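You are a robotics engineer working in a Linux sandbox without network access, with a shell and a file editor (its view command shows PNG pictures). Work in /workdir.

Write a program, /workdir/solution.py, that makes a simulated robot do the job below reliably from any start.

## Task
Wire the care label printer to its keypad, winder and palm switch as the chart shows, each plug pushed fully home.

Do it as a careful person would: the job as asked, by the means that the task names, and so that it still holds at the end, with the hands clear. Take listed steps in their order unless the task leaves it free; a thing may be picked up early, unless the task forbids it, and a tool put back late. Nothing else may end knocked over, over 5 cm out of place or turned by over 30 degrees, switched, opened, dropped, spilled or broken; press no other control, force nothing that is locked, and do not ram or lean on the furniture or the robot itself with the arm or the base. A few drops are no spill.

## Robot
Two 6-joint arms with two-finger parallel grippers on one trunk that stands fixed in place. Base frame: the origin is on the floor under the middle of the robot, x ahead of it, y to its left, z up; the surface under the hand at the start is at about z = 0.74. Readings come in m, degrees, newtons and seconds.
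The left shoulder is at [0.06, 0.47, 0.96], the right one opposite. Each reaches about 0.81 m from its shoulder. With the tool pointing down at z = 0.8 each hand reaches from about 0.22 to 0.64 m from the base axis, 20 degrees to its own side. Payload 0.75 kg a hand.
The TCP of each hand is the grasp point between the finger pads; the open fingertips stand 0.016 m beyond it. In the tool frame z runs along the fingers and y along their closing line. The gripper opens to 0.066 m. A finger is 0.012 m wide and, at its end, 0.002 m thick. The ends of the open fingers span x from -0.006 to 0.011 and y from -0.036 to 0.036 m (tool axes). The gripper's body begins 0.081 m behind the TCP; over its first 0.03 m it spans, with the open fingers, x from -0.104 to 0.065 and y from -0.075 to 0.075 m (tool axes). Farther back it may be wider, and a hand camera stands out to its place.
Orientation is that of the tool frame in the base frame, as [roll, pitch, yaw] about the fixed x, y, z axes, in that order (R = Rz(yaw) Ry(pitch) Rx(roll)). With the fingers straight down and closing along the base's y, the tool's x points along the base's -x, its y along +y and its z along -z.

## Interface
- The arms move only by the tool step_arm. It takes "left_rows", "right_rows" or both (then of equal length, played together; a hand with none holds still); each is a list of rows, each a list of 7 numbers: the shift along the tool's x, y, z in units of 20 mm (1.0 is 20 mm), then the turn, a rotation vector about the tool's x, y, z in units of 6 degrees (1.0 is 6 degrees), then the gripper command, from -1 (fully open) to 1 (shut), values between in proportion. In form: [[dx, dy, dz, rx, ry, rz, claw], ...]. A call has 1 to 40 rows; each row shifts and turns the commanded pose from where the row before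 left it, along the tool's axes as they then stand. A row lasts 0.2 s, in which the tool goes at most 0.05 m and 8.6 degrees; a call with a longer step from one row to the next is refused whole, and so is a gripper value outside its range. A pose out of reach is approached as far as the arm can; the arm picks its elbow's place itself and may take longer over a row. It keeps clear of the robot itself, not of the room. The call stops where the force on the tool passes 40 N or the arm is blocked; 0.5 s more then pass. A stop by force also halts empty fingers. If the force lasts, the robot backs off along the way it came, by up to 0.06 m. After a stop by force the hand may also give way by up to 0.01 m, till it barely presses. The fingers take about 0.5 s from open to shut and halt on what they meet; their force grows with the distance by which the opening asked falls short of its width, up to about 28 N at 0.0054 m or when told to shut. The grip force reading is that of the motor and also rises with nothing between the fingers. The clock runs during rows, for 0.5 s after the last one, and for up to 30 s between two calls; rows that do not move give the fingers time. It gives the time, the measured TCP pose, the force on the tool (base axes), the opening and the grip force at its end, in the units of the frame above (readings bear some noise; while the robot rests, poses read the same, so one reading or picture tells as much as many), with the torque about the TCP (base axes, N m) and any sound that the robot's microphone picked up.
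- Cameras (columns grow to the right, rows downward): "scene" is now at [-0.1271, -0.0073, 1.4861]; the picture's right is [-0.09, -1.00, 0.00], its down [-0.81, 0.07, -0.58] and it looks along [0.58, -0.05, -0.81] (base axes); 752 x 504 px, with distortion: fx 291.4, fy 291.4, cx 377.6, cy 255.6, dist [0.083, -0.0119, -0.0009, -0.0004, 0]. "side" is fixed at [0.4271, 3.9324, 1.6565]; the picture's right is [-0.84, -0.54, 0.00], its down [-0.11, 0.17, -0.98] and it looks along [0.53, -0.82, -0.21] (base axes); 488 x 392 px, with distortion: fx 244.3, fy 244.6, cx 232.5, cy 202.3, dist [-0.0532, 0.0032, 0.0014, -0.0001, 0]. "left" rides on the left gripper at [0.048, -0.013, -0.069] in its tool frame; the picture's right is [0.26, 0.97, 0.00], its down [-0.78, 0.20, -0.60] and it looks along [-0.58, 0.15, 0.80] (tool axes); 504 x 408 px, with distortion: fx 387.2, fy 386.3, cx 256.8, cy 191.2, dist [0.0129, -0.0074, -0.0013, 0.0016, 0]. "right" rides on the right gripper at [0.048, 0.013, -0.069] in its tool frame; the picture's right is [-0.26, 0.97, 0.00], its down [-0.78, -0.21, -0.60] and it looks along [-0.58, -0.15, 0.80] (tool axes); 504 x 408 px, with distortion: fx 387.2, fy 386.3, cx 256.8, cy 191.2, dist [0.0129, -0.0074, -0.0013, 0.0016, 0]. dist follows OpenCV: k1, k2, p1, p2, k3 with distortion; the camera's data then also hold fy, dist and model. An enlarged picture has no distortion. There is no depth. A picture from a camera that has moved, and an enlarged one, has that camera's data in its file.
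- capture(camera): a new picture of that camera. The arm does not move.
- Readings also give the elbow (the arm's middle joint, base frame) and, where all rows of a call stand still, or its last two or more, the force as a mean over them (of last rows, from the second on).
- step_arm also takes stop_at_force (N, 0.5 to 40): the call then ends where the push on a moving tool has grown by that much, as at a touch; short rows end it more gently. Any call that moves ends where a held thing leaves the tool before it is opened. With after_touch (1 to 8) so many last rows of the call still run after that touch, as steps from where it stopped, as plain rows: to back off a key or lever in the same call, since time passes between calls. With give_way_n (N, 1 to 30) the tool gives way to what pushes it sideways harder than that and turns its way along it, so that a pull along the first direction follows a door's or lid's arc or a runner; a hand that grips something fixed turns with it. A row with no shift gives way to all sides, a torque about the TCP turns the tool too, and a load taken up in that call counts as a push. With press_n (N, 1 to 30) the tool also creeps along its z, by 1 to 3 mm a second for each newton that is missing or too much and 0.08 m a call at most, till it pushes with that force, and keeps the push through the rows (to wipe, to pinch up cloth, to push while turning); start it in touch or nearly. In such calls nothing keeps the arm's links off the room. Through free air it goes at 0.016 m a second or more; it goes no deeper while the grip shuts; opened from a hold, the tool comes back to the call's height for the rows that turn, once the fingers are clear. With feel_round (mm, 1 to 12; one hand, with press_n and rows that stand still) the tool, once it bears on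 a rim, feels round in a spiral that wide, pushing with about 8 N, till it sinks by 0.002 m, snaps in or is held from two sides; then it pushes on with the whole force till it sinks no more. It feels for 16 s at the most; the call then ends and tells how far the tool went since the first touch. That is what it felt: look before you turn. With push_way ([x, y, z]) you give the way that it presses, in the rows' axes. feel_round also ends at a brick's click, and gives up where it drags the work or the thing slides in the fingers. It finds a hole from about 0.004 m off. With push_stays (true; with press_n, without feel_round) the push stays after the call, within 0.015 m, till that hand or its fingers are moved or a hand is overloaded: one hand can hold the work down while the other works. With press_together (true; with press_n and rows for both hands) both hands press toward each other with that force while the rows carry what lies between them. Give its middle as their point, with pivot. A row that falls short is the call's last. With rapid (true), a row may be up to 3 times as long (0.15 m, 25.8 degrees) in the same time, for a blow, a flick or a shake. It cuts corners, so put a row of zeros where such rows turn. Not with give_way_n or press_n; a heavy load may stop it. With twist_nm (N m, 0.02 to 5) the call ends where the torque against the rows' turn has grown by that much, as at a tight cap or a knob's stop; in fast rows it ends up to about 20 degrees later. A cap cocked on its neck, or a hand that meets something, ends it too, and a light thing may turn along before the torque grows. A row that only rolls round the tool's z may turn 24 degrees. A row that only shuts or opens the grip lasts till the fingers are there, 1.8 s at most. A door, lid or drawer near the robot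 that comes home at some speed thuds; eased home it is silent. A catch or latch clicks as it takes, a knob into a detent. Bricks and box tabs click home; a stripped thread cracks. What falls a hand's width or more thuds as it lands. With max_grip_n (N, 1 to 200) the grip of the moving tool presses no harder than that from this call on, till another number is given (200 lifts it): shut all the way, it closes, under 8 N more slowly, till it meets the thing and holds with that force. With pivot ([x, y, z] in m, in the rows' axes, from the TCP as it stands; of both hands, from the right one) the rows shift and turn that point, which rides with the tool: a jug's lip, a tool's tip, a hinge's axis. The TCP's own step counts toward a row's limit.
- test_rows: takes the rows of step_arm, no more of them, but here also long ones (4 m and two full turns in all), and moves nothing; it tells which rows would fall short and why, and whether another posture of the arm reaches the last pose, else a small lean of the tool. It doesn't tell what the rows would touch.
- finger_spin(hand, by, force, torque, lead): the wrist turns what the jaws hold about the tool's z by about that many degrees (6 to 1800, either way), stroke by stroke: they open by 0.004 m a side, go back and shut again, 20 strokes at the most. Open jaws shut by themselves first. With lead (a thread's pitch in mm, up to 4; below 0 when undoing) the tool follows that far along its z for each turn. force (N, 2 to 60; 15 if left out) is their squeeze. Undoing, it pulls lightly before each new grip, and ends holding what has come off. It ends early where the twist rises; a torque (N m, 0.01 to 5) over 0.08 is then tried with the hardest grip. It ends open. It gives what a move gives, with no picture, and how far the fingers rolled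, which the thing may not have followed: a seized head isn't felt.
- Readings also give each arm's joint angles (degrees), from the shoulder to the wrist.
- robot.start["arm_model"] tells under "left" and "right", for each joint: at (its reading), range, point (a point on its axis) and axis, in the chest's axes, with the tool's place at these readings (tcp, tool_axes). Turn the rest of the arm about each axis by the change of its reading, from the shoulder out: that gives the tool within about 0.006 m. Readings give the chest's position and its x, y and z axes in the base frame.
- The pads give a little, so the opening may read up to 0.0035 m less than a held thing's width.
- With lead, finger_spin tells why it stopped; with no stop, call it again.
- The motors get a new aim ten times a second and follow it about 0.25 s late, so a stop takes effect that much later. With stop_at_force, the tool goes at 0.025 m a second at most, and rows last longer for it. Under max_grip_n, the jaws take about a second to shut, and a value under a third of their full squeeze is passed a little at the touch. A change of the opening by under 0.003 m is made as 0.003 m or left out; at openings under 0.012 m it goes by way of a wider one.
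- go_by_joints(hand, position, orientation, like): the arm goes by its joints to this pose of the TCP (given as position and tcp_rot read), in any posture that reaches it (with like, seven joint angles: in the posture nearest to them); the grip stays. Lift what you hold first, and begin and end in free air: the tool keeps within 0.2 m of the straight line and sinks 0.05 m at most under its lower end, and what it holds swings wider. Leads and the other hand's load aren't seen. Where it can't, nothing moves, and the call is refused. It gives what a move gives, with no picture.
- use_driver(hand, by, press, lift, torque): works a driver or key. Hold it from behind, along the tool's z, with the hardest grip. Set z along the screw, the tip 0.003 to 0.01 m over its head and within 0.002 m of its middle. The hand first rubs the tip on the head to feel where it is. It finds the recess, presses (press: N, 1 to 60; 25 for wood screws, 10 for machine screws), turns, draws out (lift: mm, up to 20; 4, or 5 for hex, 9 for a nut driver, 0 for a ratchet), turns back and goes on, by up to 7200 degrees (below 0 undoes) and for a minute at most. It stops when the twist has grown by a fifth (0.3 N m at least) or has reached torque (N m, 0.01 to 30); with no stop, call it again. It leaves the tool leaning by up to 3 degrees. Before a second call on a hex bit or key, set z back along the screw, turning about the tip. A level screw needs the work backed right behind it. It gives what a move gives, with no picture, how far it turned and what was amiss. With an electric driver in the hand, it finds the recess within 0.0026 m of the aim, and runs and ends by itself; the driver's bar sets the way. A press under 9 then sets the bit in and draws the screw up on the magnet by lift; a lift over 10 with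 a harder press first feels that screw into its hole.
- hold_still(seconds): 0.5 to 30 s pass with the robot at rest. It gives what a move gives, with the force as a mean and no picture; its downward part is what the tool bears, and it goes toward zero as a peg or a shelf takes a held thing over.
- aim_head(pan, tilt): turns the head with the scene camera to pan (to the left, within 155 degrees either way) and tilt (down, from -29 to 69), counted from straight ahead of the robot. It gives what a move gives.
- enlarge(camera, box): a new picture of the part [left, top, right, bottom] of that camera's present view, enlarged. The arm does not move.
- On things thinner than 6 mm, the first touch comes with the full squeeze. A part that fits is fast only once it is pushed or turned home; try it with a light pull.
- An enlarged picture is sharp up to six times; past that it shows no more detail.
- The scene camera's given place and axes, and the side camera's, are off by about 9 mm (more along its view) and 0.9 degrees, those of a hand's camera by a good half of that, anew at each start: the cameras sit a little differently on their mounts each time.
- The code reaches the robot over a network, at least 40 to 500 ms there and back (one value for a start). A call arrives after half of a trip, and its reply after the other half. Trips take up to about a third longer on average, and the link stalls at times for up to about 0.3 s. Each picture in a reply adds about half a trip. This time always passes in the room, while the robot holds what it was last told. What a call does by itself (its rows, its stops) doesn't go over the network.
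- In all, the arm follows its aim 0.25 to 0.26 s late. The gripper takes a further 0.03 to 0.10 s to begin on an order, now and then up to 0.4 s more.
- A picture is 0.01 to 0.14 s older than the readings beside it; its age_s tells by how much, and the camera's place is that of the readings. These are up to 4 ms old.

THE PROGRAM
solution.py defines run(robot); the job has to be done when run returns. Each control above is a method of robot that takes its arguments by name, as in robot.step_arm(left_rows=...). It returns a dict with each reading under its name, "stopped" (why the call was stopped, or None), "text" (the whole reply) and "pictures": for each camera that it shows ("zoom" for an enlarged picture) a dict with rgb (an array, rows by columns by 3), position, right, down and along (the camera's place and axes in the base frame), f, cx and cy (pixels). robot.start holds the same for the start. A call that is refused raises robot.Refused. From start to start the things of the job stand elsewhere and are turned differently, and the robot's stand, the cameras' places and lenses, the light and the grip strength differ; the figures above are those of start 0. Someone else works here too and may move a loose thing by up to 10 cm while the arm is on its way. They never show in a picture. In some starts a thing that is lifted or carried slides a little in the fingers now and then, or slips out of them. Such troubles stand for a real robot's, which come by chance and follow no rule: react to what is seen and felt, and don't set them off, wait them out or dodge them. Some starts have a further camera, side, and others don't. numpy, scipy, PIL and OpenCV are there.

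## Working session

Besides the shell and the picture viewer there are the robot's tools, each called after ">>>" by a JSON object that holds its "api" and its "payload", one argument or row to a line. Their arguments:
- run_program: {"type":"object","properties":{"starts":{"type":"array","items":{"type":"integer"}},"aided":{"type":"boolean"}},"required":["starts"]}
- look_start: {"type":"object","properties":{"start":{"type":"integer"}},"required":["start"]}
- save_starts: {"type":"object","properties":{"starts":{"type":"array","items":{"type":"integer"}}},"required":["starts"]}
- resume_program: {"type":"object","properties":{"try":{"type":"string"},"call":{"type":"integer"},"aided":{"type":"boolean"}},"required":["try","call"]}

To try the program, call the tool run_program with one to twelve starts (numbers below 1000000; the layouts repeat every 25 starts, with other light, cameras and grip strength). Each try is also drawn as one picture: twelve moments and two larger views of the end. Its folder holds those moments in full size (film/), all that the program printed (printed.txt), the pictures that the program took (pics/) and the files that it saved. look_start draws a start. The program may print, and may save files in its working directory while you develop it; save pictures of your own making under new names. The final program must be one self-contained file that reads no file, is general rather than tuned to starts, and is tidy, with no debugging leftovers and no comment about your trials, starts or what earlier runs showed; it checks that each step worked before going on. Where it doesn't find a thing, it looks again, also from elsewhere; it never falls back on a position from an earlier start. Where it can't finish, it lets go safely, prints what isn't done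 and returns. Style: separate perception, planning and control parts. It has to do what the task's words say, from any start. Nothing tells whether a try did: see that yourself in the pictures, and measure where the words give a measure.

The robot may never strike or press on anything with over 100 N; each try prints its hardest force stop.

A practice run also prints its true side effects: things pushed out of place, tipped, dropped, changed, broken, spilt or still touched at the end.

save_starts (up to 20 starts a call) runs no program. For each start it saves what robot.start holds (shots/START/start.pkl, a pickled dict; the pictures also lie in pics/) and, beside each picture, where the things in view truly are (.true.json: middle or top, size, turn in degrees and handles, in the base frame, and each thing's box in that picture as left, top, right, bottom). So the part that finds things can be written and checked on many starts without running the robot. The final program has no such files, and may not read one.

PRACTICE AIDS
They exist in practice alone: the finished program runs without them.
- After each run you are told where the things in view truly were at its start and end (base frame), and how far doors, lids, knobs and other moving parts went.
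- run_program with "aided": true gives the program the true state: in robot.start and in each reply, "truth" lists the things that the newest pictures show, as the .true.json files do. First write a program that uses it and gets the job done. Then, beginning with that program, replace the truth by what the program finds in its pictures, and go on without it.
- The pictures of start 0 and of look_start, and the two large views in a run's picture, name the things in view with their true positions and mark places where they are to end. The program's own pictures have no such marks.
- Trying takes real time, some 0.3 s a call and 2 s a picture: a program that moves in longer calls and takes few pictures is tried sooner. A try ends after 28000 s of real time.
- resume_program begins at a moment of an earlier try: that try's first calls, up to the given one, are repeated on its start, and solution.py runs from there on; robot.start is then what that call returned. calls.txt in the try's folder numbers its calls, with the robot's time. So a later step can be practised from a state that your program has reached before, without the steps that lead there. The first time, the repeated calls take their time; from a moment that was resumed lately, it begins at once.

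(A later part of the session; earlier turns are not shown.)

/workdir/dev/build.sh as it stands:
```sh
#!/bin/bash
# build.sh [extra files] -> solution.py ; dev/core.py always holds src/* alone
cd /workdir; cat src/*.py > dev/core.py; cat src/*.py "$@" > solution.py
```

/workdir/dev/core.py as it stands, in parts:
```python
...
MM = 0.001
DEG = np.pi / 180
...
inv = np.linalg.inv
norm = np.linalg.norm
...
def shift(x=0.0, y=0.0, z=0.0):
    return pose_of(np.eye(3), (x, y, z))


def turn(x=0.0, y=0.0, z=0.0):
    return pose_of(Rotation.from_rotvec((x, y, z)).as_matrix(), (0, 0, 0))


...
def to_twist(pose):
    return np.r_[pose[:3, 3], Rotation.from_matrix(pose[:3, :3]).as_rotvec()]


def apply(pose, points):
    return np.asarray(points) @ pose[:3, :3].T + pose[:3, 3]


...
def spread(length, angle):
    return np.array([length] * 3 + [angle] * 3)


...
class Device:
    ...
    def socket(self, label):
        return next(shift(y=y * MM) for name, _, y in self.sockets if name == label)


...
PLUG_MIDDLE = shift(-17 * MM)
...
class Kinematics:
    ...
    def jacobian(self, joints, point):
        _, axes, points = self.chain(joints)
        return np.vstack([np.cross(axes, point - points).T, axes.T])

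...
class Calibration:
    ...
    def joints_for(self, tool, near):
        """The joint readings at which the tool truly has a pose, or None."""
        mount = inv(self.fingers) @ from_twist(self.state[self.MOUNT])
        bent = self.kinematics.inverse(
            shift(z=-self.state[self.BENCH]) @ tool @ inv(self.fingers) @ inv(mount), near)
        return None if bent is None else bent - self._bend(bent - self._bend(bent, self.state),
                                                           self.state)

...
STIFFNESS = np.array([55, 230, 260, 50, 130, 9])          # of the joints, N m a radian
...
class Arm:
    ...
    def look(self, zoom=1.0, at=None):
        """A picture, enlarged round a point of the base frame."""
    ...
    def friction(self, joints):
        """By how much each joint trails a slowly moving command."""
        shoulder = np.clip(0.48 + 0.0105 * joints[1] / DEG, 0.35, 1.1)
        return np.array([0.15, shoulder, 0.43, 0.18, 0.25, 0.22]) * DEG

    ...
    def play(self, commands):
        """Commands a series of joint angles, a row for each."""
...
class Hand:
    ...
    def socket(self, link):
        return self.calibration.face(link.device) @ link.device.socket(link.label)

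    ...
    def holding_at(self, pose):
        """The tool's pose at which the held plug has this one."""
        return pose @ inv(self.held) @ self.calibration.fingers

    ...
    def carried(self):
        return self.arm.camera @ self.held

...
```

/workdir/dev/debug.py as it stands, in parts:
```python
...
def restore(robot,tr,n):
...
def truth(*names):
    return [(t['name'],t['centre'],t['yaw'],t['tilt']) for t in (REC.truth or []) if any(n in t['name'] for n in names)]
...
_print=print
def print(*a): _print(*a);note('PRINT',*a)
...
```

```bash
cd /workdir && grep -v -e ' sight' -e ' found' runs/014_start1/log.txt | cut -c1-150 | head -130
```

```text
6 8.4 fingers 0.98 [-2.2 -3.2  6.  -0.  -0.2  0.4]
19 28.7 fingers 0.97 [-0.5  3.  -2.8 -0.4  0.  -0.2]
42 63.1 plug 0.04 [-1.2  0.9 -1.  -0.1  3.2  1.5]
42 63.1 inspect black plug in OUT of the keypad None
49 74.6 plug 1.0 [-0.7 -1.5 -0.8  0.2  0.1 -0.6]
51 76.3 plug 1.0 [ 1.1  0.3 -1.1 -0.2 -2.8 -0.4]
53 78.7 settle 1
54 78.7 plug 0.95 [-0.6 -0.3 -0.8 -0.  -0.5  0.1]
56 80.4 plug 0.95 [ 0.6  0.3  0.5 -0.  -1.2 -0.1]
59 84.9 plug 0.95 [-0.4 -0.   0.2 -0.1  0.6  0.2]
61 86.9 glimpse keypad 3 [ 0.1 -0.3  0.  -0.   0.1  0. ]
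62 86.9 plug 0.94 [-0.1  0.  -0.1 -0.4  0.3  0.1]
64 88.5 glimpse keypad 4 [ 0.8  0.3 -0.4  0.2  0.3  0.7]
65 88.5 plug 0.94 [ 0.5  0.  -0.1 -0.2 -1.5 -0.2]
65 88.5 STATE enter black plug in OUT of the keypad
67 90.8 settle 2 [-1.5 -0.2  0.3 -0.1  0.2  0. ]
68 91.9 poke [ 2.2 -0.9 -1.2 -0.3  0.2  0.1] [-10.8  10.2   4. ]
69 92.8 poke [ 2.1 -0.8 -0.9 -0.3  0.3  0.3] [-4.5  4.2 -4.3]
70 93.9 poke [ 1.6 -0.6 -0.8 -0.3  0.4  0.5] [-1.9  0.  -7.5]
72 94.9 plug 0.93 [ 0.5 -0.   0.3 -1.1 -3.  -0.4]
74 97.0 settle 2 [-1.7 -0.  -0.1 -0.1  0.3 -0.3]
75 98.0 poke [ 2.6  0.6 -0.5 -0.3  0.1  0. ] [-9.6  9.7  3. ]
75 98.0 STATE push black plug in OUT of the keypad
76 99.4 push 1 False [ 3.   0.4 -0.6 -0.1  0.3  0.2] [-7.   5.5  3.7]
77 100.8 push 3 False [ 4.  -0.  -0.8  0.1  0.4 -0.3] [-12.3   8.7   2.9]
78 102.2 push 5 False [ 4.3  0.4 -0.7  0.4  0.5 -0.2] [-14.9  10.    4.1]
79 103.5 push 7 False [ 4.6  0.6 -0.7  0.4  0.5 -0.2] [-15.7   7.3   4. ]
80 104.9 push 9 False [ 4.8  0.6 -0.7  0.4  0.5 -0.1] [-19.4   8.9   6.2]
81 106.3 push 11 False [ 5.2  0.6 -1.   0.2  0.4  0.1] [-14.7   0.1   6.3]
82 107.7 push 13 False [ 5.8  0.8 -1.   0.2  0.3  0. ] [-24.9   9.1   2.7]
83 109.0 push 15 False [ 6.2  0.9 -1.   0.2  0.3  0. ] [-23.9   7.7   4.3]
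84 110.4 push 17 False [27.2 23.2 -0.7  0.5 -0.7  0.9] [-16.1   5.3  -1.1]
84 110.4 PRINT black plug in OUT of the keypad: the plug does not go home
85 111.6 relaxed [-3.4  3.1  1.3]
93 126.3 plug 0.21 [-1.4 -1.2  0.2  0.9  0.2 -0.3]
93 126.3 inspect black plug in DATA of the printer None
100 137.4 plug 1.0 [-1.2  2.8 -0.9  0.  -2.7  0.1]
102 139.1 plug 1.0 [ 1.  -0.2 -1.5 -0.4 -2.5  0.1]
106 143.6 settle 3
107 143.6 plug 0.95 [-0.1  0.1 -1.  -0.3 -1.3  0. ]
109 145.3 plug 0.92 [ 0.3  1.   0.2  0.2 -1.4  1.4]
112 149.4 plug 0.89 [-0.1 -0.   0.1  0.2 -0.2 -0.1]
114 151.4 glimpse printer 4 [-0.6  0.1  0.4 -0.3  0.3 -0.5]
115 151.4 plug 0.93 [-0.2  0.1  0.1  0.4  0.3  0. ]
117 153.1 glimpse printer 3 [ 0.2 -0.3 -0.2 -0.2  0.2 -0.5]
118 153.1 plug 0.94 [-0.1 -0.   0.1 -0.3  0.3 -0.1]
118 153.1 STATE enter black plug in DATA of the printer
119 154.5 settle 1 [-2.1  0.4 -0.2 -0.   0.1 -0.2]
120 155.5 poke [ 2.2  0.8  0.9  0.3 -0.3 -0.7] [-5.6 -3.4  1.7]
121 156.5 poke [ 2.2  1.   0.2  0.4 -0.3 -0.8] [-13.8 -11.8   3.5]
122 157.4 poke [ 2.2  1.   0.1  0.4 -0.2 -0.8] [-13.9 -11.8   3.1]
124 158.4 plug 0.92 [ 0.1 -0.1 -0.7 -0.1  1.6 -0.3]
136 170.4 settle 12 [-1.1  0.5  3.6  0.4 -0.4  0.2]
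137 171.4 poke [ 1.6  1.8  1.   0.6 -0.4 -0. ] [-9.8 -9.3  2.4]
138 172.4 poke [ 1.7  2.2 -0.6  0.5 -0.3  0.1] [-10.6  -8.9   2.5]
139 173.3 poke [ 1.6  2.3 -0.6  0.6 -0.2 -0.2] [-3.2  0.  -5.9]
141 174.3 plug 0.91 [ 0.1 -0.   0.1 -0.  -0.3 -0.1]
144 177.4 settle 3 [-1.8  0.3  0.4  0.2 -0.5 -0.2]
145 178.4 poke [ 1.5  3.2  3.2  0.7 -0.8 -0. ] [-12.1 -10.3   2.2]
146 179.3 poke [ 1.7  3.7  1.8  0.7 -0.7 -0. ] [-7.9 -6.1  2.8]
147 180.3 poke [ 1.6  3.8 -1.   0.7 -0.5 -0. ] [-10.7  -7.5   2.9]
149 181.3 plug 0.92 [-0.1 -0.  -0.   0.   0.2 -0.1]
159 191.3 settle 10 [-1.5 -0.5  0.4  0.2 -0.3 -0.1]
160 192.5 poke [ 2.3  1.2 -0.   0.6 -0.5 -0.6] [-6.2 -6.4  2.2]
161 193.5 poke [ 2.3  1.3 -0.2  0.5 -0.3 -0.4] [-8.3 -6.9  3.5]
162 194.4 poke [ 2.2  1.3 -0.2  0.6 -0.3 -0.5] [ 0.1  3.  -5.6]
164 195.4 plug 0.86 [ 0.   0.1  0.5 -0.3 -0.5  0.1]
175 206.3 settle 11 [-2.6  1.1 -0.5 -0.   0.   0.3]
176 207.3 poke [ 2.   1.4 -0.4  0.1 -0.1 -0.3] [-9.4 -9.1  1.8]
177 208.3 poke [ 2.1  1.6 -0.6  0.2  0.1 -0.4] [-5.9 -5.6  5.1]
178 209.2 poke [ 2.2  1.6 -0.6  0.3  0.1 -0.5] [-16.4 -13.8   5.4]
180 210.2 plug 0.91 [-0.1 -0.1 -0.1 -0.1 -0.4 -0.3]
185 215.2 settle 5 [-2.1 -1.7  0.  -0.2 -0.3 -0.4]
186 216.2 poke [ 2.3 -0.4  0.4  0.1 -0.5 -0.7] [-9.7 -9.4  1.2]
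187 217.2 poke [ 2.7  0.   0.4  0.1 -0.4 -0.8] [-12.  -10.7   0.4]
187 217.2 STATE push black plug in DATA of the printer
188 218.5 push 1 False [ 3.   0.8  0.3 -0.   0.  -0.3] [-13.1 -11.4   1.2]
189 219.9 push 3 False [3.4 0.7 0.2 0.  0.3 0.1] [-10.4  -5.9   2.1]
190 221.3 push 5 False [4.1 0.6 0.6 0.1 0.4 0.1] [-11.2  -4.8   2.4]
191 222.7 push 7 False [4.4 0.5 0.6 0.  0.4 0. ] [-17.6 -11.    0.3]
192 224.0 push 9 False [5.5 0.5 0.4 0.1 0.3 0.2] [-13.6  -3.1   0.3]
193 225.4 push 11 False [6.3 0.7 0.3 0.1 0.2 0.3] [-14.3  -2.5   0.7]
194 226.8 push 13 False [ 7.1  0.4  0.2 -0.1  0.3  0.3] [-24.4 -10.5  -0.1]
195 228.2 push 15 False [ 7.4  0.4  0.2 -0.1  0.3  0.3] [-26.4  -8.6   0.8]
196 229.5 push 17 False [9.4 0.4 0.4 0.  0.  0.7] [-24.   -5.4  -1.5]
197 230.9     heard: snap
197 230.9 push 19 True [10.9  0.2  0.4 -0.  -0.1  0.6] [-31.9  -9.6  -2. ]
198 232.1 relaxed [-8.  -8.5 -6.4]
204 238.3 plug 0.88 [ 5.6 -0.4 -1.3  1.3  2.9  0.6]
204 238.3 inspect black plug in DATA of the printer [ 2.6 -0.4 -1.3  1.3  2.9  0.6]
213 250.8 plug 0.12 [-14.9  -0.1  -0.6  -0.2   1.7  -0.3]
213 250.8 inspect blue plug in WINDER of the printer None
222 264.7 plug 1.0 [-0.9  2.4 -1.5  0.7 -1.2 -0. ]
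224 266.5 plug 1.0 [ 0.6 -0.4 -1.5  0.7 -1.   0.1]
226 268.8 settle 1
227 268.8 plug 0.95 [ 0.2  0.2 -1.   1.1 -1.1  0.1]
229 270.5 plug 0.92 [-0.4 -0.6  0.9 -0.1 -0.8 -1.1]
232 274.2 plug 0.92 [-0.1  0.   0.1  0.  -0.1  0.2]
234 276.1 glimpse printer 5 [-0.6  0.3 -0.   0.2  0.2  0.3]
235 276.1 plug 0.9 [ 0.1  0.1 -0.2  0.4  0.   0.2]
237 277.7 glimpse printer 4 [-0.   0.3  0.3  0.2 -0.1  0.1]
238 277.7 plug 0.91 [ 0.1  0.  -0.   0.2 -0.4  0.1]
238 277.7 STATE enter blue plug in WINDER of the printer
239 279.1 settle 1 [-1.7 -0.5 -0.3  0.3 -0.3 -0.2]
240 280.0 poke [ 3.2 -0.5  0.8  0.4 -0.7 -0.4] [-7.7 -5.1  2.2]
240 280.0 STATE push blue plug in WINDER of the printer
241 281.4 push 1 False [ 5.4 -0.1 -0.1 -0.1  0.1 -0. ] [-7.6 -3.8  2. ]
242 282.8 push 3 False [ 6.8 -0.  -0.3 -0.3  0.2  0.3] [-8.  -3.2  0.3]
243 284.1 push 5 False [ 9.3  0.1 -0.4 -0.1  0.2  0.5] [-9.9 -3.2 -1.2]
244 285.5 push 5 False [11.1  0.1 -0.3 -0.1  0.3  0.5] [-12.1  -3.5  -1.1]
245 286.9 push 7 False [13.   0.1 -0.4 -0.1  0.3  0.5] [-15.7  -5.5   1.6]
246 288.3 push 9 False [13.7  0.  -0.3 -0.2  0.3  0.4] [-18.7  -6.3   1.9]
247 289.7 push 11 False [15.4  0.3 -0.6 -0.4  0.3  0.6] [-14.7  -2.1   0.4]
248 291.0 push 13 False [17.8  0.1 -0.4 -0.2  0.   0.6] [-15.6  -1.3  -1.3]
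249 292.4 push 15 False [18.4  0.1 -0.4 -0.2  0.1  0.6] [-26.6  -6.7   1.1]
250 293.8 push 17 False [18.5  0.1 -0.9 -0.3  0.5  0.5] [-28.6  -7.1   1. ]
251 295.1 push 19 False [19.1  0.3 -0.7 -0.3  0.4  0.5] [-29.7  -6.5   0.8]
252 296.5 push 21 False [20.6 -0.3 -1.1 -0.4  0.3  0.7] [-28.9  -4.5  -0.4]
253 297.9 push 23 False [33.9 -9.2  1.  -0.5 -0.9  1.4] [-17.2  -0.7 -10. ]
254 299.3 push 23 False [ 48.4 -18.2   0.6  -0.9  -0.8   1. ] [-22.5  -5.   -7.6]
254 299.3 PRINT blue plug in WINDER of the printer: the plug does not go home
255 300.4 relaxed [-4.9 -2.3 -3.4]
262 308.9 plug 0.04 [-18.1  -0.6   0.6  -0.2  -1.    1.4]
262 308.9 inspect blue plug in IN of the winder None
291 361.0 plug 1.0 [-1.1  1.8 -0.6 -0.6 -1.  -0.1]
293 362.7 plug 0.93 [ 0.9 -0.  -1.6 -0.5 -1.4  0.4]
300 369.9 settle 6
301 369.9 plug 0.95 [ 0.  -0.1 -1.2  0.9 -1.3 -0. ]
303 371.7 plug 0.93 [ 0.5 -0.1  0.5  0.1 -0.2  0.1]
306 375.2 plug 0.93 [-0.1  0.1  0.1 -0.1 -0.4  0.3]
```

View /workdir/runs/014_start1/film.png

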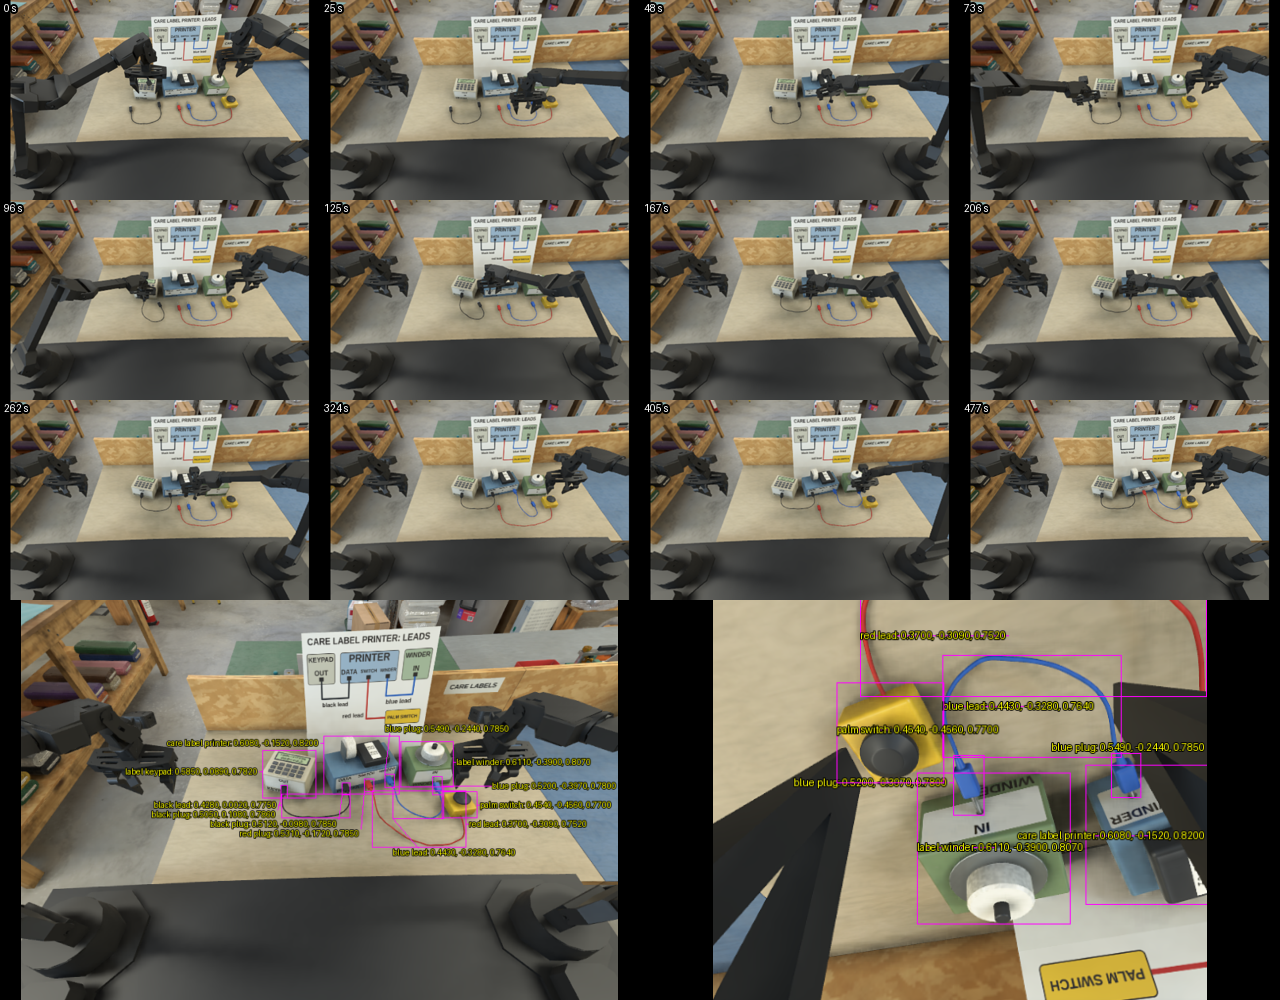

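```bash
cd /workdir && grep -v -e ' sight' -e ' found' runs/014_start1/log.txt | cut -c1-150 | sed -n '131,200p'; python3 - <<'EOF'
import json,glob
for f in sorted(glob.glob('/workdir/shots/1/pics/*scene*.true.json')):
    d=json.load(open(f))
    for t in d['things']: print(t)
EOF
```

```text
308 377.2 glimpse winder 3 [ 0.3  0.1 -0.2 -0.1 -0.  -0.2]
309 377.2 plug 0.93 [-0.1  0.1  0.1 -0.5  0.6  0. ]
311 378.9 glimpse winder 3 [-0.1  0.4  0.1 -0.1  0.  -0.1]
312 378.9 plug 0.93 [ 0.2  0.1 -0.1  0.5 -0.9  0.3]
312 378.9 STATE enter blue plug in IN of the winder
316 383.5 settle 4 [-2.2  0.2 -0.2  0.6 -0.7  0.4]
317 384.4 poke [ 3.4 -1.5  0.8  0.5 -1.2 -0.1] [-6.5 -2.6  1.9]
317 384.4 STATE push blue plug in IN of the winder
318 385.8 push 1 False [ 3.5 -0.7 -0.9  0.1  0.5  0. ] [-7.3 -2.8  3.3]
319 387.2 push 3 False [ 3.9 -0.4 -0.6 -0.2  0.4  0.4] [-4.4 -1.2  1.4]
320 388.6 push 5 False [ 6.  -0.1  0.5 -0.1  0.3  0.3] [-9.1 -0.8  0. ]
321 389.9 push 7 False [ 7.6 -0.2  0.1  0.   0.2  0.4] [-9.4 -0.7 -1.4]
322 391.3 push 9 False [9.5 0.  0.3 0.  0.1 0.5] [-10.4  -0.2  -1.3]
323 392.7 push 11 False [11.4 -0.1  1.1  0.   0.1  0.6] [-12.2   0.5   1.2]
324 394.0 push 13 False [12.3  0.1  0.6 -0.1  0.3  0.6] [-20.9  -2.2   1.4]
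325 395.4 push 15 False [12.5  0.1  0.5 -0.3  0.3  0.5] [-20.   -1.4   1.6]
326 396.8 push 17 False [13.   0.1  0.7 -0.2  0.2  0.3] [-19.2  -0.3   1.4]
327 398.1 push 19 False [13.1  0.1  0.6 -0.1  0.4  0.3] [-26.7  -1.4   0.3]
328 399.5 push 21 False [14.5 -1.2  0.7 -0.2  0.2  0.5] [-28.8  -1.4   0.6]
329 400.9 push 23 False [16.1 -1.8  1.5 -0.2  0.   0.6] [-28.8  -1.5  -0.1]
330 402.3 push 25 False [26.  -4.2  7.  -0.  -1.6  0.6] [-20.2  -1.7  -3.7]
331 403.6 push 25 False [35.9 -5.   8.2 -0.1 -1.9  0.8] [-22.7  -1.9  -2.7]
332 405.0 push 25 False [46.8 -5.1  8.3 -0.1 -2.   0.7] [-22.9  -1.7  -1.7]
332 405.0 PRINT blue plug in IN of the winder: the plug does not go home
333 406.2 relaxed [ 1.7 -0.1 -6.1]
340 415.7 plug 0.0 [-0. -0.  0. -0. -0. -0.]
340 415.7 inspect red plug in SWITCH of the printer None
347 427.2 plug 1.0 [-1.5  0.3 -1.2  0.6 -1.3  0. ]
349 429.0 plug 0.98 [ 0.8 -0.1 -1.1 -0.2 -1.2  0.2]
350 430.3 settle 0
351 430.3 plug 0.95 [-0.2  0.  -1.2  1.5 -1.4  0.2]
353 432.0 plug 0.92 [ 0.  -0.9  0.1 -0.7 -0.1  0.2]
356 436.1 plug 0.94 [-0.4  0.   0.3  0.1  0.2 -0.2]
358 438.1 glimpse printer 5 [ 0.2 -0.2 -0.2 -0.1 -0.1 -0.2]
359 438.1 plug 0.93 [-0.2  0.1  0.2 -0.4  0.2 -0. ]
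361 439.7 glimpse printer 5 [-0.3  0.1  0.3 -0.  -0.1 -0.2]
362 439.7 plug 0.93 [ 0.2 -0.1 -0.2  0.1 -0.3  0. ]
362 439.7 STATE enter red plug in SWITCH of the printer
366 444.2 settle 4 [-1.6 -0.5  0.4  0.4 -0.4  0.1]
367 445.1 poke [ 3.2  0.4  1.2  0.6 -1.  -0.2] [-6.3 -5.7  1.7]
367 445.1 STATE push red plug in SWITCH of the printer
368 446.5 push 1 False [ 4.5  0.2  0.5  0.3 -0.1  0.4] [-8.5 -5.2  1. ]
369 447.9 push 3 False [ 6.7 -0.2  0.2  0.3  0.1  0.6] [-6.2 -3.   1. ]
370 449.2 push 5 False [ 9.  -0.  -0.1  0.2 -0.   0.5] [-8.5 -4.1 -0.8]
371 450.6 push 7 False [11.4  0.  -0.   0.1 -0.   0.7] [-13.1  -7.1  -0.7]
372 452.0 push 9 False [12.6  0.  -0.   0.1 -0.   0.7] [-14.7  -7.2   1.3]
373 453.4 push 11 False [13.9  0.1 -0.2  0.2  0.2  0.8] [-15.4  -4.8   0.3]
374 454.7 push 13 False [16.6  0.1  0.3  0.1 -0.1  0.9] [-20.3  -7.2  -1.3]
375 456.1 push 13 False [17.   0.1  0.  -0.1  0.2  0.8] [-26.5 -11.9   3. ]
376 457.6 push 15 False [17.1  0.1 -0.1 -0.1  0.4  0.7] [-27.5 -10.1   2.7]
377 459.0 push 17 False [17.4  0.3 -0.1 -0.   0.4  0.6] [-25.3  -7.7   1.2]
378 460.4 push 19 False [19.1  0.4 -0.6 -0.2  0.4  0.9] [-29.6 -11.4  -0.5]
379 461.8 push 21 False [19.6  0.2 -0.5 -0.   0.4  0.9] [-32.9 -11.4   0.2]
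380 463.1 push 23 False [20.2  0.2 -0.5  0.1  0.3  0.7] [-31.5  -8.9   0.2]
381 464.5 push 25 False [22.6 -0.1 -0.5  0.1  0.2  1. ] [-37.1 -11.4  -1. ]
382 465.9 push 27 False [27.4 -2.6 -0.1 -0.1 -0.2  1.3] [-33.4  -9.9  -4.9]
382 465.9 PRINT red plug in SWITCH of the printer: the plug does not go home
383 467.1 relaxed [-1.1  0.4  1.3]
388 477.0 PRINT NOT done: black plug in OUT of the keypad
388 477.0 PRINT done: black plug in DATA of the printer
388 477.0 PRINT NOT done: blue plug in WINDER of the printer
388 477.0 PRINT NOT done: blue plug in IN of the winder
388 477.0 PRINT NOT done: red plug in SWITCH of the printer
{'name': 'black lead', 'centre': [0.351, 0.072, 0.743], 'corners': [[0.429, -0.009, 0.747], [0.397, 0.173, 0.747], [0.329, 0.145, 0.742], [0.351, -0.002, 0.742]], 'top_z': 0.747, 'box': [303, 271, 380, 313]}
{'name': 'black plug', 'centre': [0.423, 0.178, 0.747], 'size': [0.018, 0.015, 0.055], 'yaw': -80.0, 'tilt': 90, 'foot_top_z': [0.74, 0.755], 'box': [298, 267, 307, 285]}
{'name': 'black plug', 'centre': [0.455, -0.004, 0.747], 'size': [0.018, 0.015, 0.055], 'yaw': -80.0, 'tilt': 90, 'foot_top_z': [0.74, 0.755], 'box': [370, 255, 379, 273]}
{'name': 'blue lead', 'centre': [0.358, -0.283, 0.743], 'corners': [[0.421, -0.358, 0.747], [0.405, -0.198, 0.747], [0.343, -0.218, 0.742], [0.353, -0.346, 0.742]], 'top_z': 0.747, 'box': [451, 270, 520, 305]}
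{'name': 'blue plug', 'centre': [0.441, -0.195, 0.747], 'size': [0.018, 0.015, 0.076], 'yaw': -84.0, 'tilt': 90, 'foot_top_z': [0.74, 0.755], 'box': [443, 254, 455, 278]}
{'name': 'blue plug', 'centre': [0.457, -0.354, 0.747], 'size': [0.018, 0.015, 0.076], 'yaw': -84.0, 'tilt': 90, 'foot_top_z': [0.74, 0.755], 'box': [503, 248, 516, 271]}
{'name': 'red lead', 'centre': [0.329, -0.295, 0.743], 'corners': [[0.415, -0.451, 0.752], [0.398, -0.135, 0.747], [0.317, -0.16, 0.742], [0.342, -0.435, 0.742]], 'top_z': 0.752, 'box': [426, 270, 559, 319]}
{'name': 'red plug', 'centre': [0.434, -0.131, 0.747], 'size': [0.018, 0.015, 0.076], 'yaw': -83.0, 'tilt': 90, 'foot_top_z': [0.74, 0.755], 'box': [419, 257, 429, 281]}
{'name': 'palm switch', 'centre': [0.454, -0.456, 0.77], 'size': [0.075, 0.075, 0.06], 'yaw': -83.0, 'tilt': 0, 'foot_top_z': [0.74, 0.8], 'box': [530, 241, 574, 274]}
{'name': 'label winder', 'centre': [0.58, -0.387, 0.807], 'size': [0.14, 0.12, 0.135], 'yaw': -88.0, 'tilt': 0, 'foot_top_z': [0.74, 0.875], 'box': [480, 186, 552, 243]}
{'name': 'label keypad', 'centre': [0.566, 0.081, 0.782], 'size': [0.15, 0.12, 0.085], 'yaw': -96.0, 'tilt': 0, 'foot_top_z': [0.74, 0.825], 'box': [308, 197, 371, 251]}
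{'name': 'care label printer', 'centre': [0.586, -0.145, 0.82], 'size': [0.23, 0.12, 0.161], 'yaw': -85.0, 'tilt': 0, 'foot_top_z': [0.74, 0.901], 'box': [381, 175, 474, 245]}
```

```bash
cd /workdir && ls runs/014_start1/film; python3 - <<'EOF'
import cv2,glob
fs=sorted(glob.glob('/workdir/runs/014_start1/film/*'))
im=cv2.imread(fs[-1] if 0 else [f for f in fs][11]);print(im.shape)
H,W=im.shape[:2]
c=im[int(H*.05):int(H*.65),int(W*.3):int(W*.85)]
cv2.imwrite('/workdir/v/a.png',cv2.resize(c,None,fx=2.6,fy=2.6,interpolation=cv2.INTER_CUBIC))
EOF
```

```text
00_0s.png
01_25s.png
02_48s.png
03_73s.png
04_96s.png
05_125s.png
06_167s.png
07_206s.png
08_262s.png
09_324s.png
10_405s.png
11_477s.png
(400, 640, 3)
```

View /workdir/v/a.png

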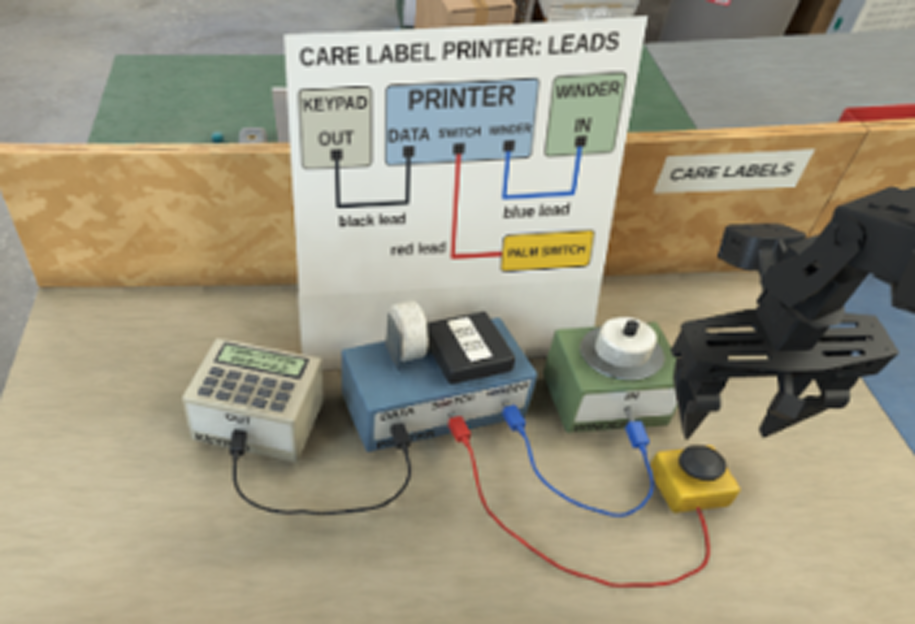

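```bash
cd /workdir && cat > dev/exp6.py <<'EOF'
def wpush(hand,link,socket,F,kind=None,amp=0,cycles=2,per=8,ahead=1):
    arm=hand.arm;c=hand.calibration
    depth=(inv(socket)@hand.carried)[0,3]
    cmds=[]
    n=cycles*per if kind else 3
    for k in range(n+1):
        s=np.sin(2*np.pi*k/per)*amp if kind else 0
        pose=socket@shift(depth+ahead*MM);f=np.array([F,0,0.])
        if kind=='pitch': pose=pose@PLUG_MIDDLE@turn(y=s*DEG)@inv(PLUG_MIDDLE)
        if kind=='yaw': pose=pose@PLUG_MIDDLE@turn(z=s*DEG)@inv(PLUG_MIDDLE)
        if kind=='y': f[1]=s
        if kind=='z': f[2]=s
        q=c.joints_for(hand.holding_at(pose),arm.joints)
        J=arm.kinematics.jacobian(q,(pose@PLUG_MIDDLE)[:3,3])
        turning=np.sign(np.linalg.solve(J,np.r_[socket[:3,0],0,0,0]))
        cmds.append(q+J[:3].T@(socket[:3,:3]@f)/STIFFNESS+turning*arm.friction(q))
    arm.play(cmds)
    arm.look()
    _print(F,kind,amp,arm.snapped,to_twist(inv(socket)@hand.carried@shift(hand.plug.pin_length))/spread(MM,DEG),socket[:3,:3].T@arm.force,[t[1:] for t in truth(link.device.name) ],[t[1:] for t in truth(link.plug.colour+' plug') if norm(np.array(t[1])-socket[:3,3])<.05])
    return arm.snapped
def run(robot):
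    job,hand,link=restore(robot,'014_start1',317);socket=hand.socket(link)
    for F in (1,3,5,7,8,8,8,8): wpush(hand,link,socket,F,ahead=2)
    for F in (8,11):
      for kind,amp in (('yaw',2),('y',3),('pitch',2.5),('z',7)):
        if wpush(hand,link,socket,F,kind,amp,ahead=2): return
EOF
dev/build.sh dev/debug.py dev/exp6.py
```

```text
(no output)
```

>>> {"api": "resume_program", "payload": {
  "try": "014_start1",
  "call": 317,
  "aided": true
}}

```text
start 1: the program ran to its end; ended at 429 s after 32 calls; force stops 0; side effects: cl blue b is still touched; picture: runs/015_start1/film.png
truly, at the start (base frame, m): black lead middle [0.351, 0.072, 0.743]; black plug middle [0.423, 0.178, 0.747], turned -80.0 degrees; black plug middle [0.455, -0.004, 0.747], turned -80.0 degrees; blue lead middle [0.358, -0.283, 0.743]; blue plug middle [0.441, -0.195, 0.747], turned -84.0 degrees; blue plug middle [0.457, -0.354, 0.747], turned -84.0 degrees; red lead middle [0.329, -0.295, 0.743]; red plug middle [0.434, -0.131, 0.747], turned -83.0 degrees; palm switch middle [0.454, -0.456, 0.77], turned -83.0 degrees; label winder middle [0.58, -0.387, 0.807], turned -88.0 degrees; label keypad middle [0.566, 0.081, 0.782], turned -96.0 degrees; care label printer middle [0.586, -0.145, 0.82], turned -85.0 degrees
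truly, at the end (base frame, m): black lead middle [0.425, 0.003, 0.776]; black plug middle [0.505, 0.108, 0.786], turned -95.0 degrees; black plug middle [0.507, -0.096, 0.785], turned -79.0 degrees; blue lead middle [0.432, -0.321, 0.773]; blue plug middle [0.541, -0.243, 0.785], turned -77.0 degrees; blue plug middle [0.51, -0.39, 0.785], turned -88.0 degrees; red lead middle [0.329, -0.295, 0.743]; red plug middle [0.434, -0.131, 0.747], turned -83.0 degrees; label winder middle [0.58, -0.387, 0.807], turned -88.0 degrees; palm switch middle [0.454, -0.456, 0.77], turned -83.0 degrees; care label printer middle [0.602, -0.151, 0.82], turned -77.0 degrees; wiring chart middle [0.776, -0.179, 0.935], turned -88.0 degrees; label keypad middle [0.585, 0.089, 0.782], turned -108.0 degrees
1 None 0 False [ 5.  -0.1 -0.1  0.2  0.1  0.1] [-6.7 -0.8  1.7] [([0.58, -0.387, 0.807], -88.0, 0)] [([0.485, -0.391, 0.786], -89.0, 88)]
3 None 0 False [ 6.4 -0.1  0.3  0.   0.4  0.3] [-7.5 -0.8  1.2] [([0.58, -0.387, 0.807], -88.0, 0)] [([0.487, -0.391, 0.787], -88.0, 88)]
5 None 0 False [ 8.7 -0.  -0.1  0.   0.2  0.2] [-5.4  0.1  1.1] [([0.58, -0.387, 0.807], -88.0, 0)] [([0.489, -0.39, 0.786], -88.0, 88)]
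7 None 0 False [10.8 -0.   0.3  0.1  0.3  0.3] [-12.3  -0.6  -0.3] [([0.58, -0.387, 0.807], -88.0, 0)] [([0.491, -0.39, 0.787], -88.0, 87)]
8 None 0 False [11.1  0.2  0.2  0.1  0.4  0.4] [-14.3  -1.2   1. ] [([0.58, -0.387, 0.807], -88.0, 0)] [([0.491, -0.39, 0.787], -88.0, 87)]
8 None 0 False [11.5  0.   0.2  0.1  0.4  0.4] [-14.   -0.7   0.9] [([0.58, -0.387, 0.807], -88.0, 0)] [([0.492, -0.39, 0.787], -88.0, 87)]
8 None 0 False [11.9 -0.   0.2  0.1  0.3  0.3] [-14.5  -0.6   1.6] [([0.58, -0.387, 0.807], -88.0, 0)] [([0.492, -0.39, 0.786], -88.0, 87)]
8 None 0 False [12.2  0.1  0.2  0.1  0.3  0.3] [-15.4  -0.8   0.9] [([0.58, -0.387, 0.807], -88.0, 0)] [([0.492, -0.39, 0.786], -88.0, 87)]
8 yaw 2 False [13.8  0.1 -0.1 -0.2  0.3 -0.1] [-12.6   0.8   1.7] [([0.58, -0.387, 0.807], -88.0, 0)] [([0.494, -0.39, 0.786], -89.0, 88)]
8 y 3 False [14.   0.3 -0.4 -0.2  0.6  0.5] [-16.6  -0.6   3.4] [([0.58, -0.387, 0.807], -88.0, 0)] [([0.494, -0.39, 0.786], -88.0, 87)]
8 pitch 2.5 False [19.5 -0.2 -0.2  0.2 -0.6  0.7] [-4.1  0.5 -6.9] [([0.58, -0.387, 0.807], -88.0, 0)] [([0.5, -0.39, 0.786], -88.0, 89)]
8 z 7 False [20.7 -0.  -1.7 -0.2  0.6  0.3] [-12.8   0.1   0.9] [([0.58, -0.387, 0.807], -88.0, 0)] [([0.5, -0.39, 0.785], -88.0, 90)]
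11 yaw 2 False [21.7  0.1 -1.8 -0.4  0.5  0.3] [-14.8  -0.5   1.6] [([0.58, -0.387, 0.807], -88.0, 0)] [([0.501, -0.39, 0.785], -88.0, 90)]
11 y 3 False [22.1 -0.1 -1.9 -0.2  0.6  0.7] [-15.3  -0.4   1.3] [([0.58, -0.387, 0.807], -88.0, 0)] [([0.502, -0.39, 0.785], -88.0, 90)]
11 pitch 2.5 False [28.7  0.1  0.7  0.1 -0.9  0.6] [-6.4  0.7 -7.7] [([0.58, -0.387, 0.808], -88.0, 0)] [([0.508, -0.39, 0.786], -88.0, 89)]
11 z 7 False [30.9 -0.1 -1.4  0.1  0.5  0.3] [-17.2  -1.   -0.8] [([0.58, -0.387, 0.807], -88.0, 0)] [([0.51, -0.39, 0.785], -88.0, 89)]
```

```bash
cd /workdir; python3 - <<'EOF'
import pickle,sys,cv2,numpy as np
sys.path.insert(0,'dev')
from core import *
np.set_printoptions(precision=1, suppress=True, linewidth=220)
S=pickle.load(open('runs/014_start1/shots.pkl','rb'))
for s in S:
    if s['tag']!='plug' or s['share']<.6: continue
    w=s['camera']@s['pose'];m=(w@PLUG_MIDDLE)[:3,3]
    e=Rotation.from_matrix(w[:3,:3]).as_euler('xyz',degrees=True)
    T=[t for t in s['truth'] if t['name']==s['colour']+' plug'];L=.009 if s['colour']=='black' else .03
    c=apply(w,((L-.046)/2,0,0))
    t=min(T,key=lambda t:norm(np.array(t['centre'])-c)) if T else None
    print(s['n'],s['colour'],s['held'],'z',round((m[2]-.7475)*1000,1),e,t and (t['tilt'],(c-t['centre'])*1000,round(e[2]-t['yaw']-90,1)))
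ims=[s['rgb'][::-1,::-1,::-1] for s in S if s['n'] in (54,65,227,238)]
cv2.imwrite('v/a.png',cv2.resize(np.vstack([np.hstack(ims[:2]),np.hstack(ims[2:])]),None,fx=1.4,fy=1.4,interpolation=cv2.INTER_CUBIC))
EOF
```

```text
49 black False z -0.8 [0.2 0.1 9.8] (90, array([-5. , -3.2, -0.3]), np.float64(-0.2))
51 black False z -2.0 [-0.1 -2.8  9.4] (90, array([-4. , -2.6, -1.5]), np.float64(-0.6))
54 black False z -1.0 [-0.  -0.5  9.5] (90, array([-4.5, -3. , -0.5]), np.float64(-0.5))
56 black True z -1.4 [ 0.2 -1.5  9.2] (90, array([-4.5, -3. , -0.9]), np.float64(-0.8))
59 black True z 64.6 [ 0.4  0.8 -5.5] (88, array([-5.6, -3.7, -0.9]), np.float64(-0.5))
62 black True z 37.0 [-0.1  0.3 -5.8] (89, array([-4.8, -3.6, -0.5]), np.float64(-0.8))
65 black True z 36.7 [-0.4 -1.5 -6.3] (89, array([-4.6, -4. , -1.9]), np.float64(-0.3))
72 black True z 33.8 [-1.2 -2.5 -6.3] (88, array([-3.6, -3.9, -2.8]), np.float64(-1.3))
100 black False z -1.8 [ 0.  -2.7 23.6] (90, array([ 7. , -4.4, -1.3]), np.float64(-0.4))
102 black False z -2.3 [-0.4 -2.5 23.8] (90, array([ 8. , -4.2, -1.8]), np.float64(-0.2))
107 black False z -1.4 [-0.3 -1.3 23.8] (90, array([ 7.8, -4.2, -0.9]), np.float64(-0.2))
109 black True z -0.6 [-0.1 -2.8 25.2] (91, array([ 8.4, -4. , -1.2]), np.float64(-0.8))
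112 black True z 69.0 [-0.  -0.3  4.4] (88, array([ 7.5, -5.5, -1.5]), np.float64(-0.6))
115 black True z 35.0 [-0.1  0.5  4.1] (88, array([ 7.3, -5.2, -1.5]), np.float64(-0.9))
118 black True z 38.6 [-0.1  0.3  4.3] (88, array([ 7.4, -5.2, -1.8]), np.float64(-0.7))
124 black True z 39.5 [-0.1  1.7  3.9] (87, array([ 7.2, -4.9, -2. ]), np.float64(-0.1))
141 black True z 41.3 [ 0.3 -0.7  4.3] (89, array([ 8. , -5.3, -1.2]), np.float64(-0.7))
149 black True z 40.7 [ 0.3 -0.4  4.4] (89, array([ 7.6, -5. , -0.8]), np.float64(-0.6))
164 black True z 41.0 [-0.  -1.   4.3] (88, array([ 7.8, -5.2, -0.5]), np.float64(0.3))
180 black True z 40.1 [ 0.2 -0.5  4.2] (89, array([ 7.9, -4.4, -1.4]), np.float64(0.2))
204 black False z 37.1 [1.3 2.8 4.8] (86, array([ 8.9, -4.8, -2.4]), np.float64(-0.2))
222 blue False z -1.8 [ 0.7 -1.2  5.1] (90, array([ 5.6, -3.5, -1.2]), np.float64(-0.9))
224 blue False z -1.8 [ 0.7 -1.   5.2] (90, array([ 6.3, -3.9, -1.2]), np.float64(-0.8))
227 blue False z -1.3 [ 1.1 -1.1  5.3] (90, array([ 6.4, -3.6, -0.7]), np.float64(-0.7))
229 blue True z -1.2 [ 0.8 -2.1  4. ] (91, array([ 5.7, -4.4, -1.4]), np.float64(-1.0))
232 blue True z 67.8 [ 0.2 -0.2  4. ] (89, array([ 4.8, -4.8, -1.6]), np.float64(0.0))
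235 blue True z 37.8 [ 0.4 -0.1  4.3] (89, array([ 5.9, -4.4, -0.7]), np.float64(-0.7))
238 blue True z 36.5 [ 0.3 -0.2  4.4] (88, array([ 5.1, -4.8, -1. ]), np.float64(-0.6))
291 blue False z -0.9 [-0.6 -1.  10.4] (90, array([ 4.6, -4.5, -0.3]), np.float64(-0.6))
293 blue False z -2.0 [-0.5 -1.4 10.8] (90, array([ 5.6, -4.4, -1.3]), np.float64(-0.2))
301 blue False z -1.6 [ 0.9 -1.3 10.8] (90, array([ 5.6, -4.5, -0.9]), np.float64(-0.2))
303 blue True z -1.5 [ 0.9 -1.1 10.8] (90, array([ 5.8, -3.8, -0.8]), np.float64(-0.2))
306 blue True z 67.9 [ 0.4 -0.4  0.5] (89, array([ 4.9, -4.2, -1.6]), np.float64(-0.5))
309 blue True z 36.8 [-0.2  0.5  1.2] (88, array([ 4.9, -5.1, -0.8]), np.float64(0.2))
312 blue True z 36.5 [ 0.4 -0.4  1.8] (88, array([ 4.6, -4.4, -0.9]), np.float64(-0.2))
347 red False z -1.6 [ 0.6 -1.3  6.7] (90, array([ 6.8, -4.3, -0.9]), np.float64(-0.3))
349 red False z -1.5 [-0.2 -1.2  6.8] (90, array([ 7.6, -4.4, -0.8]), np.float64(-0.2))
351 red False z -1.6 [ 1.5 -1.4  7. ] (90, array([ 7.4, -4.4, -0.9]), np.float64(-0.0))
353 red True z -1.4 [ 0.8 -1.7  7.2] (90, array([ 7.1, -4.9, -1.6]), np.float64(0.2))
356 red True z 66.1 [ 0.1  0.6 12.6] (88, array([ 6.1, -4.8, -1.5]), np.float64(-0.4))
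359 red True z 37.9 [-0.3  0.5 12.9] (88, array([ 5.9, -4.8, -0.7]), np.float64(-0.1))
362 red True z 39.7 [ 0.4 -0.6 13.2] (89, array([ 6.4, -4.8, -0.7]), np.float64(-0.8))
```

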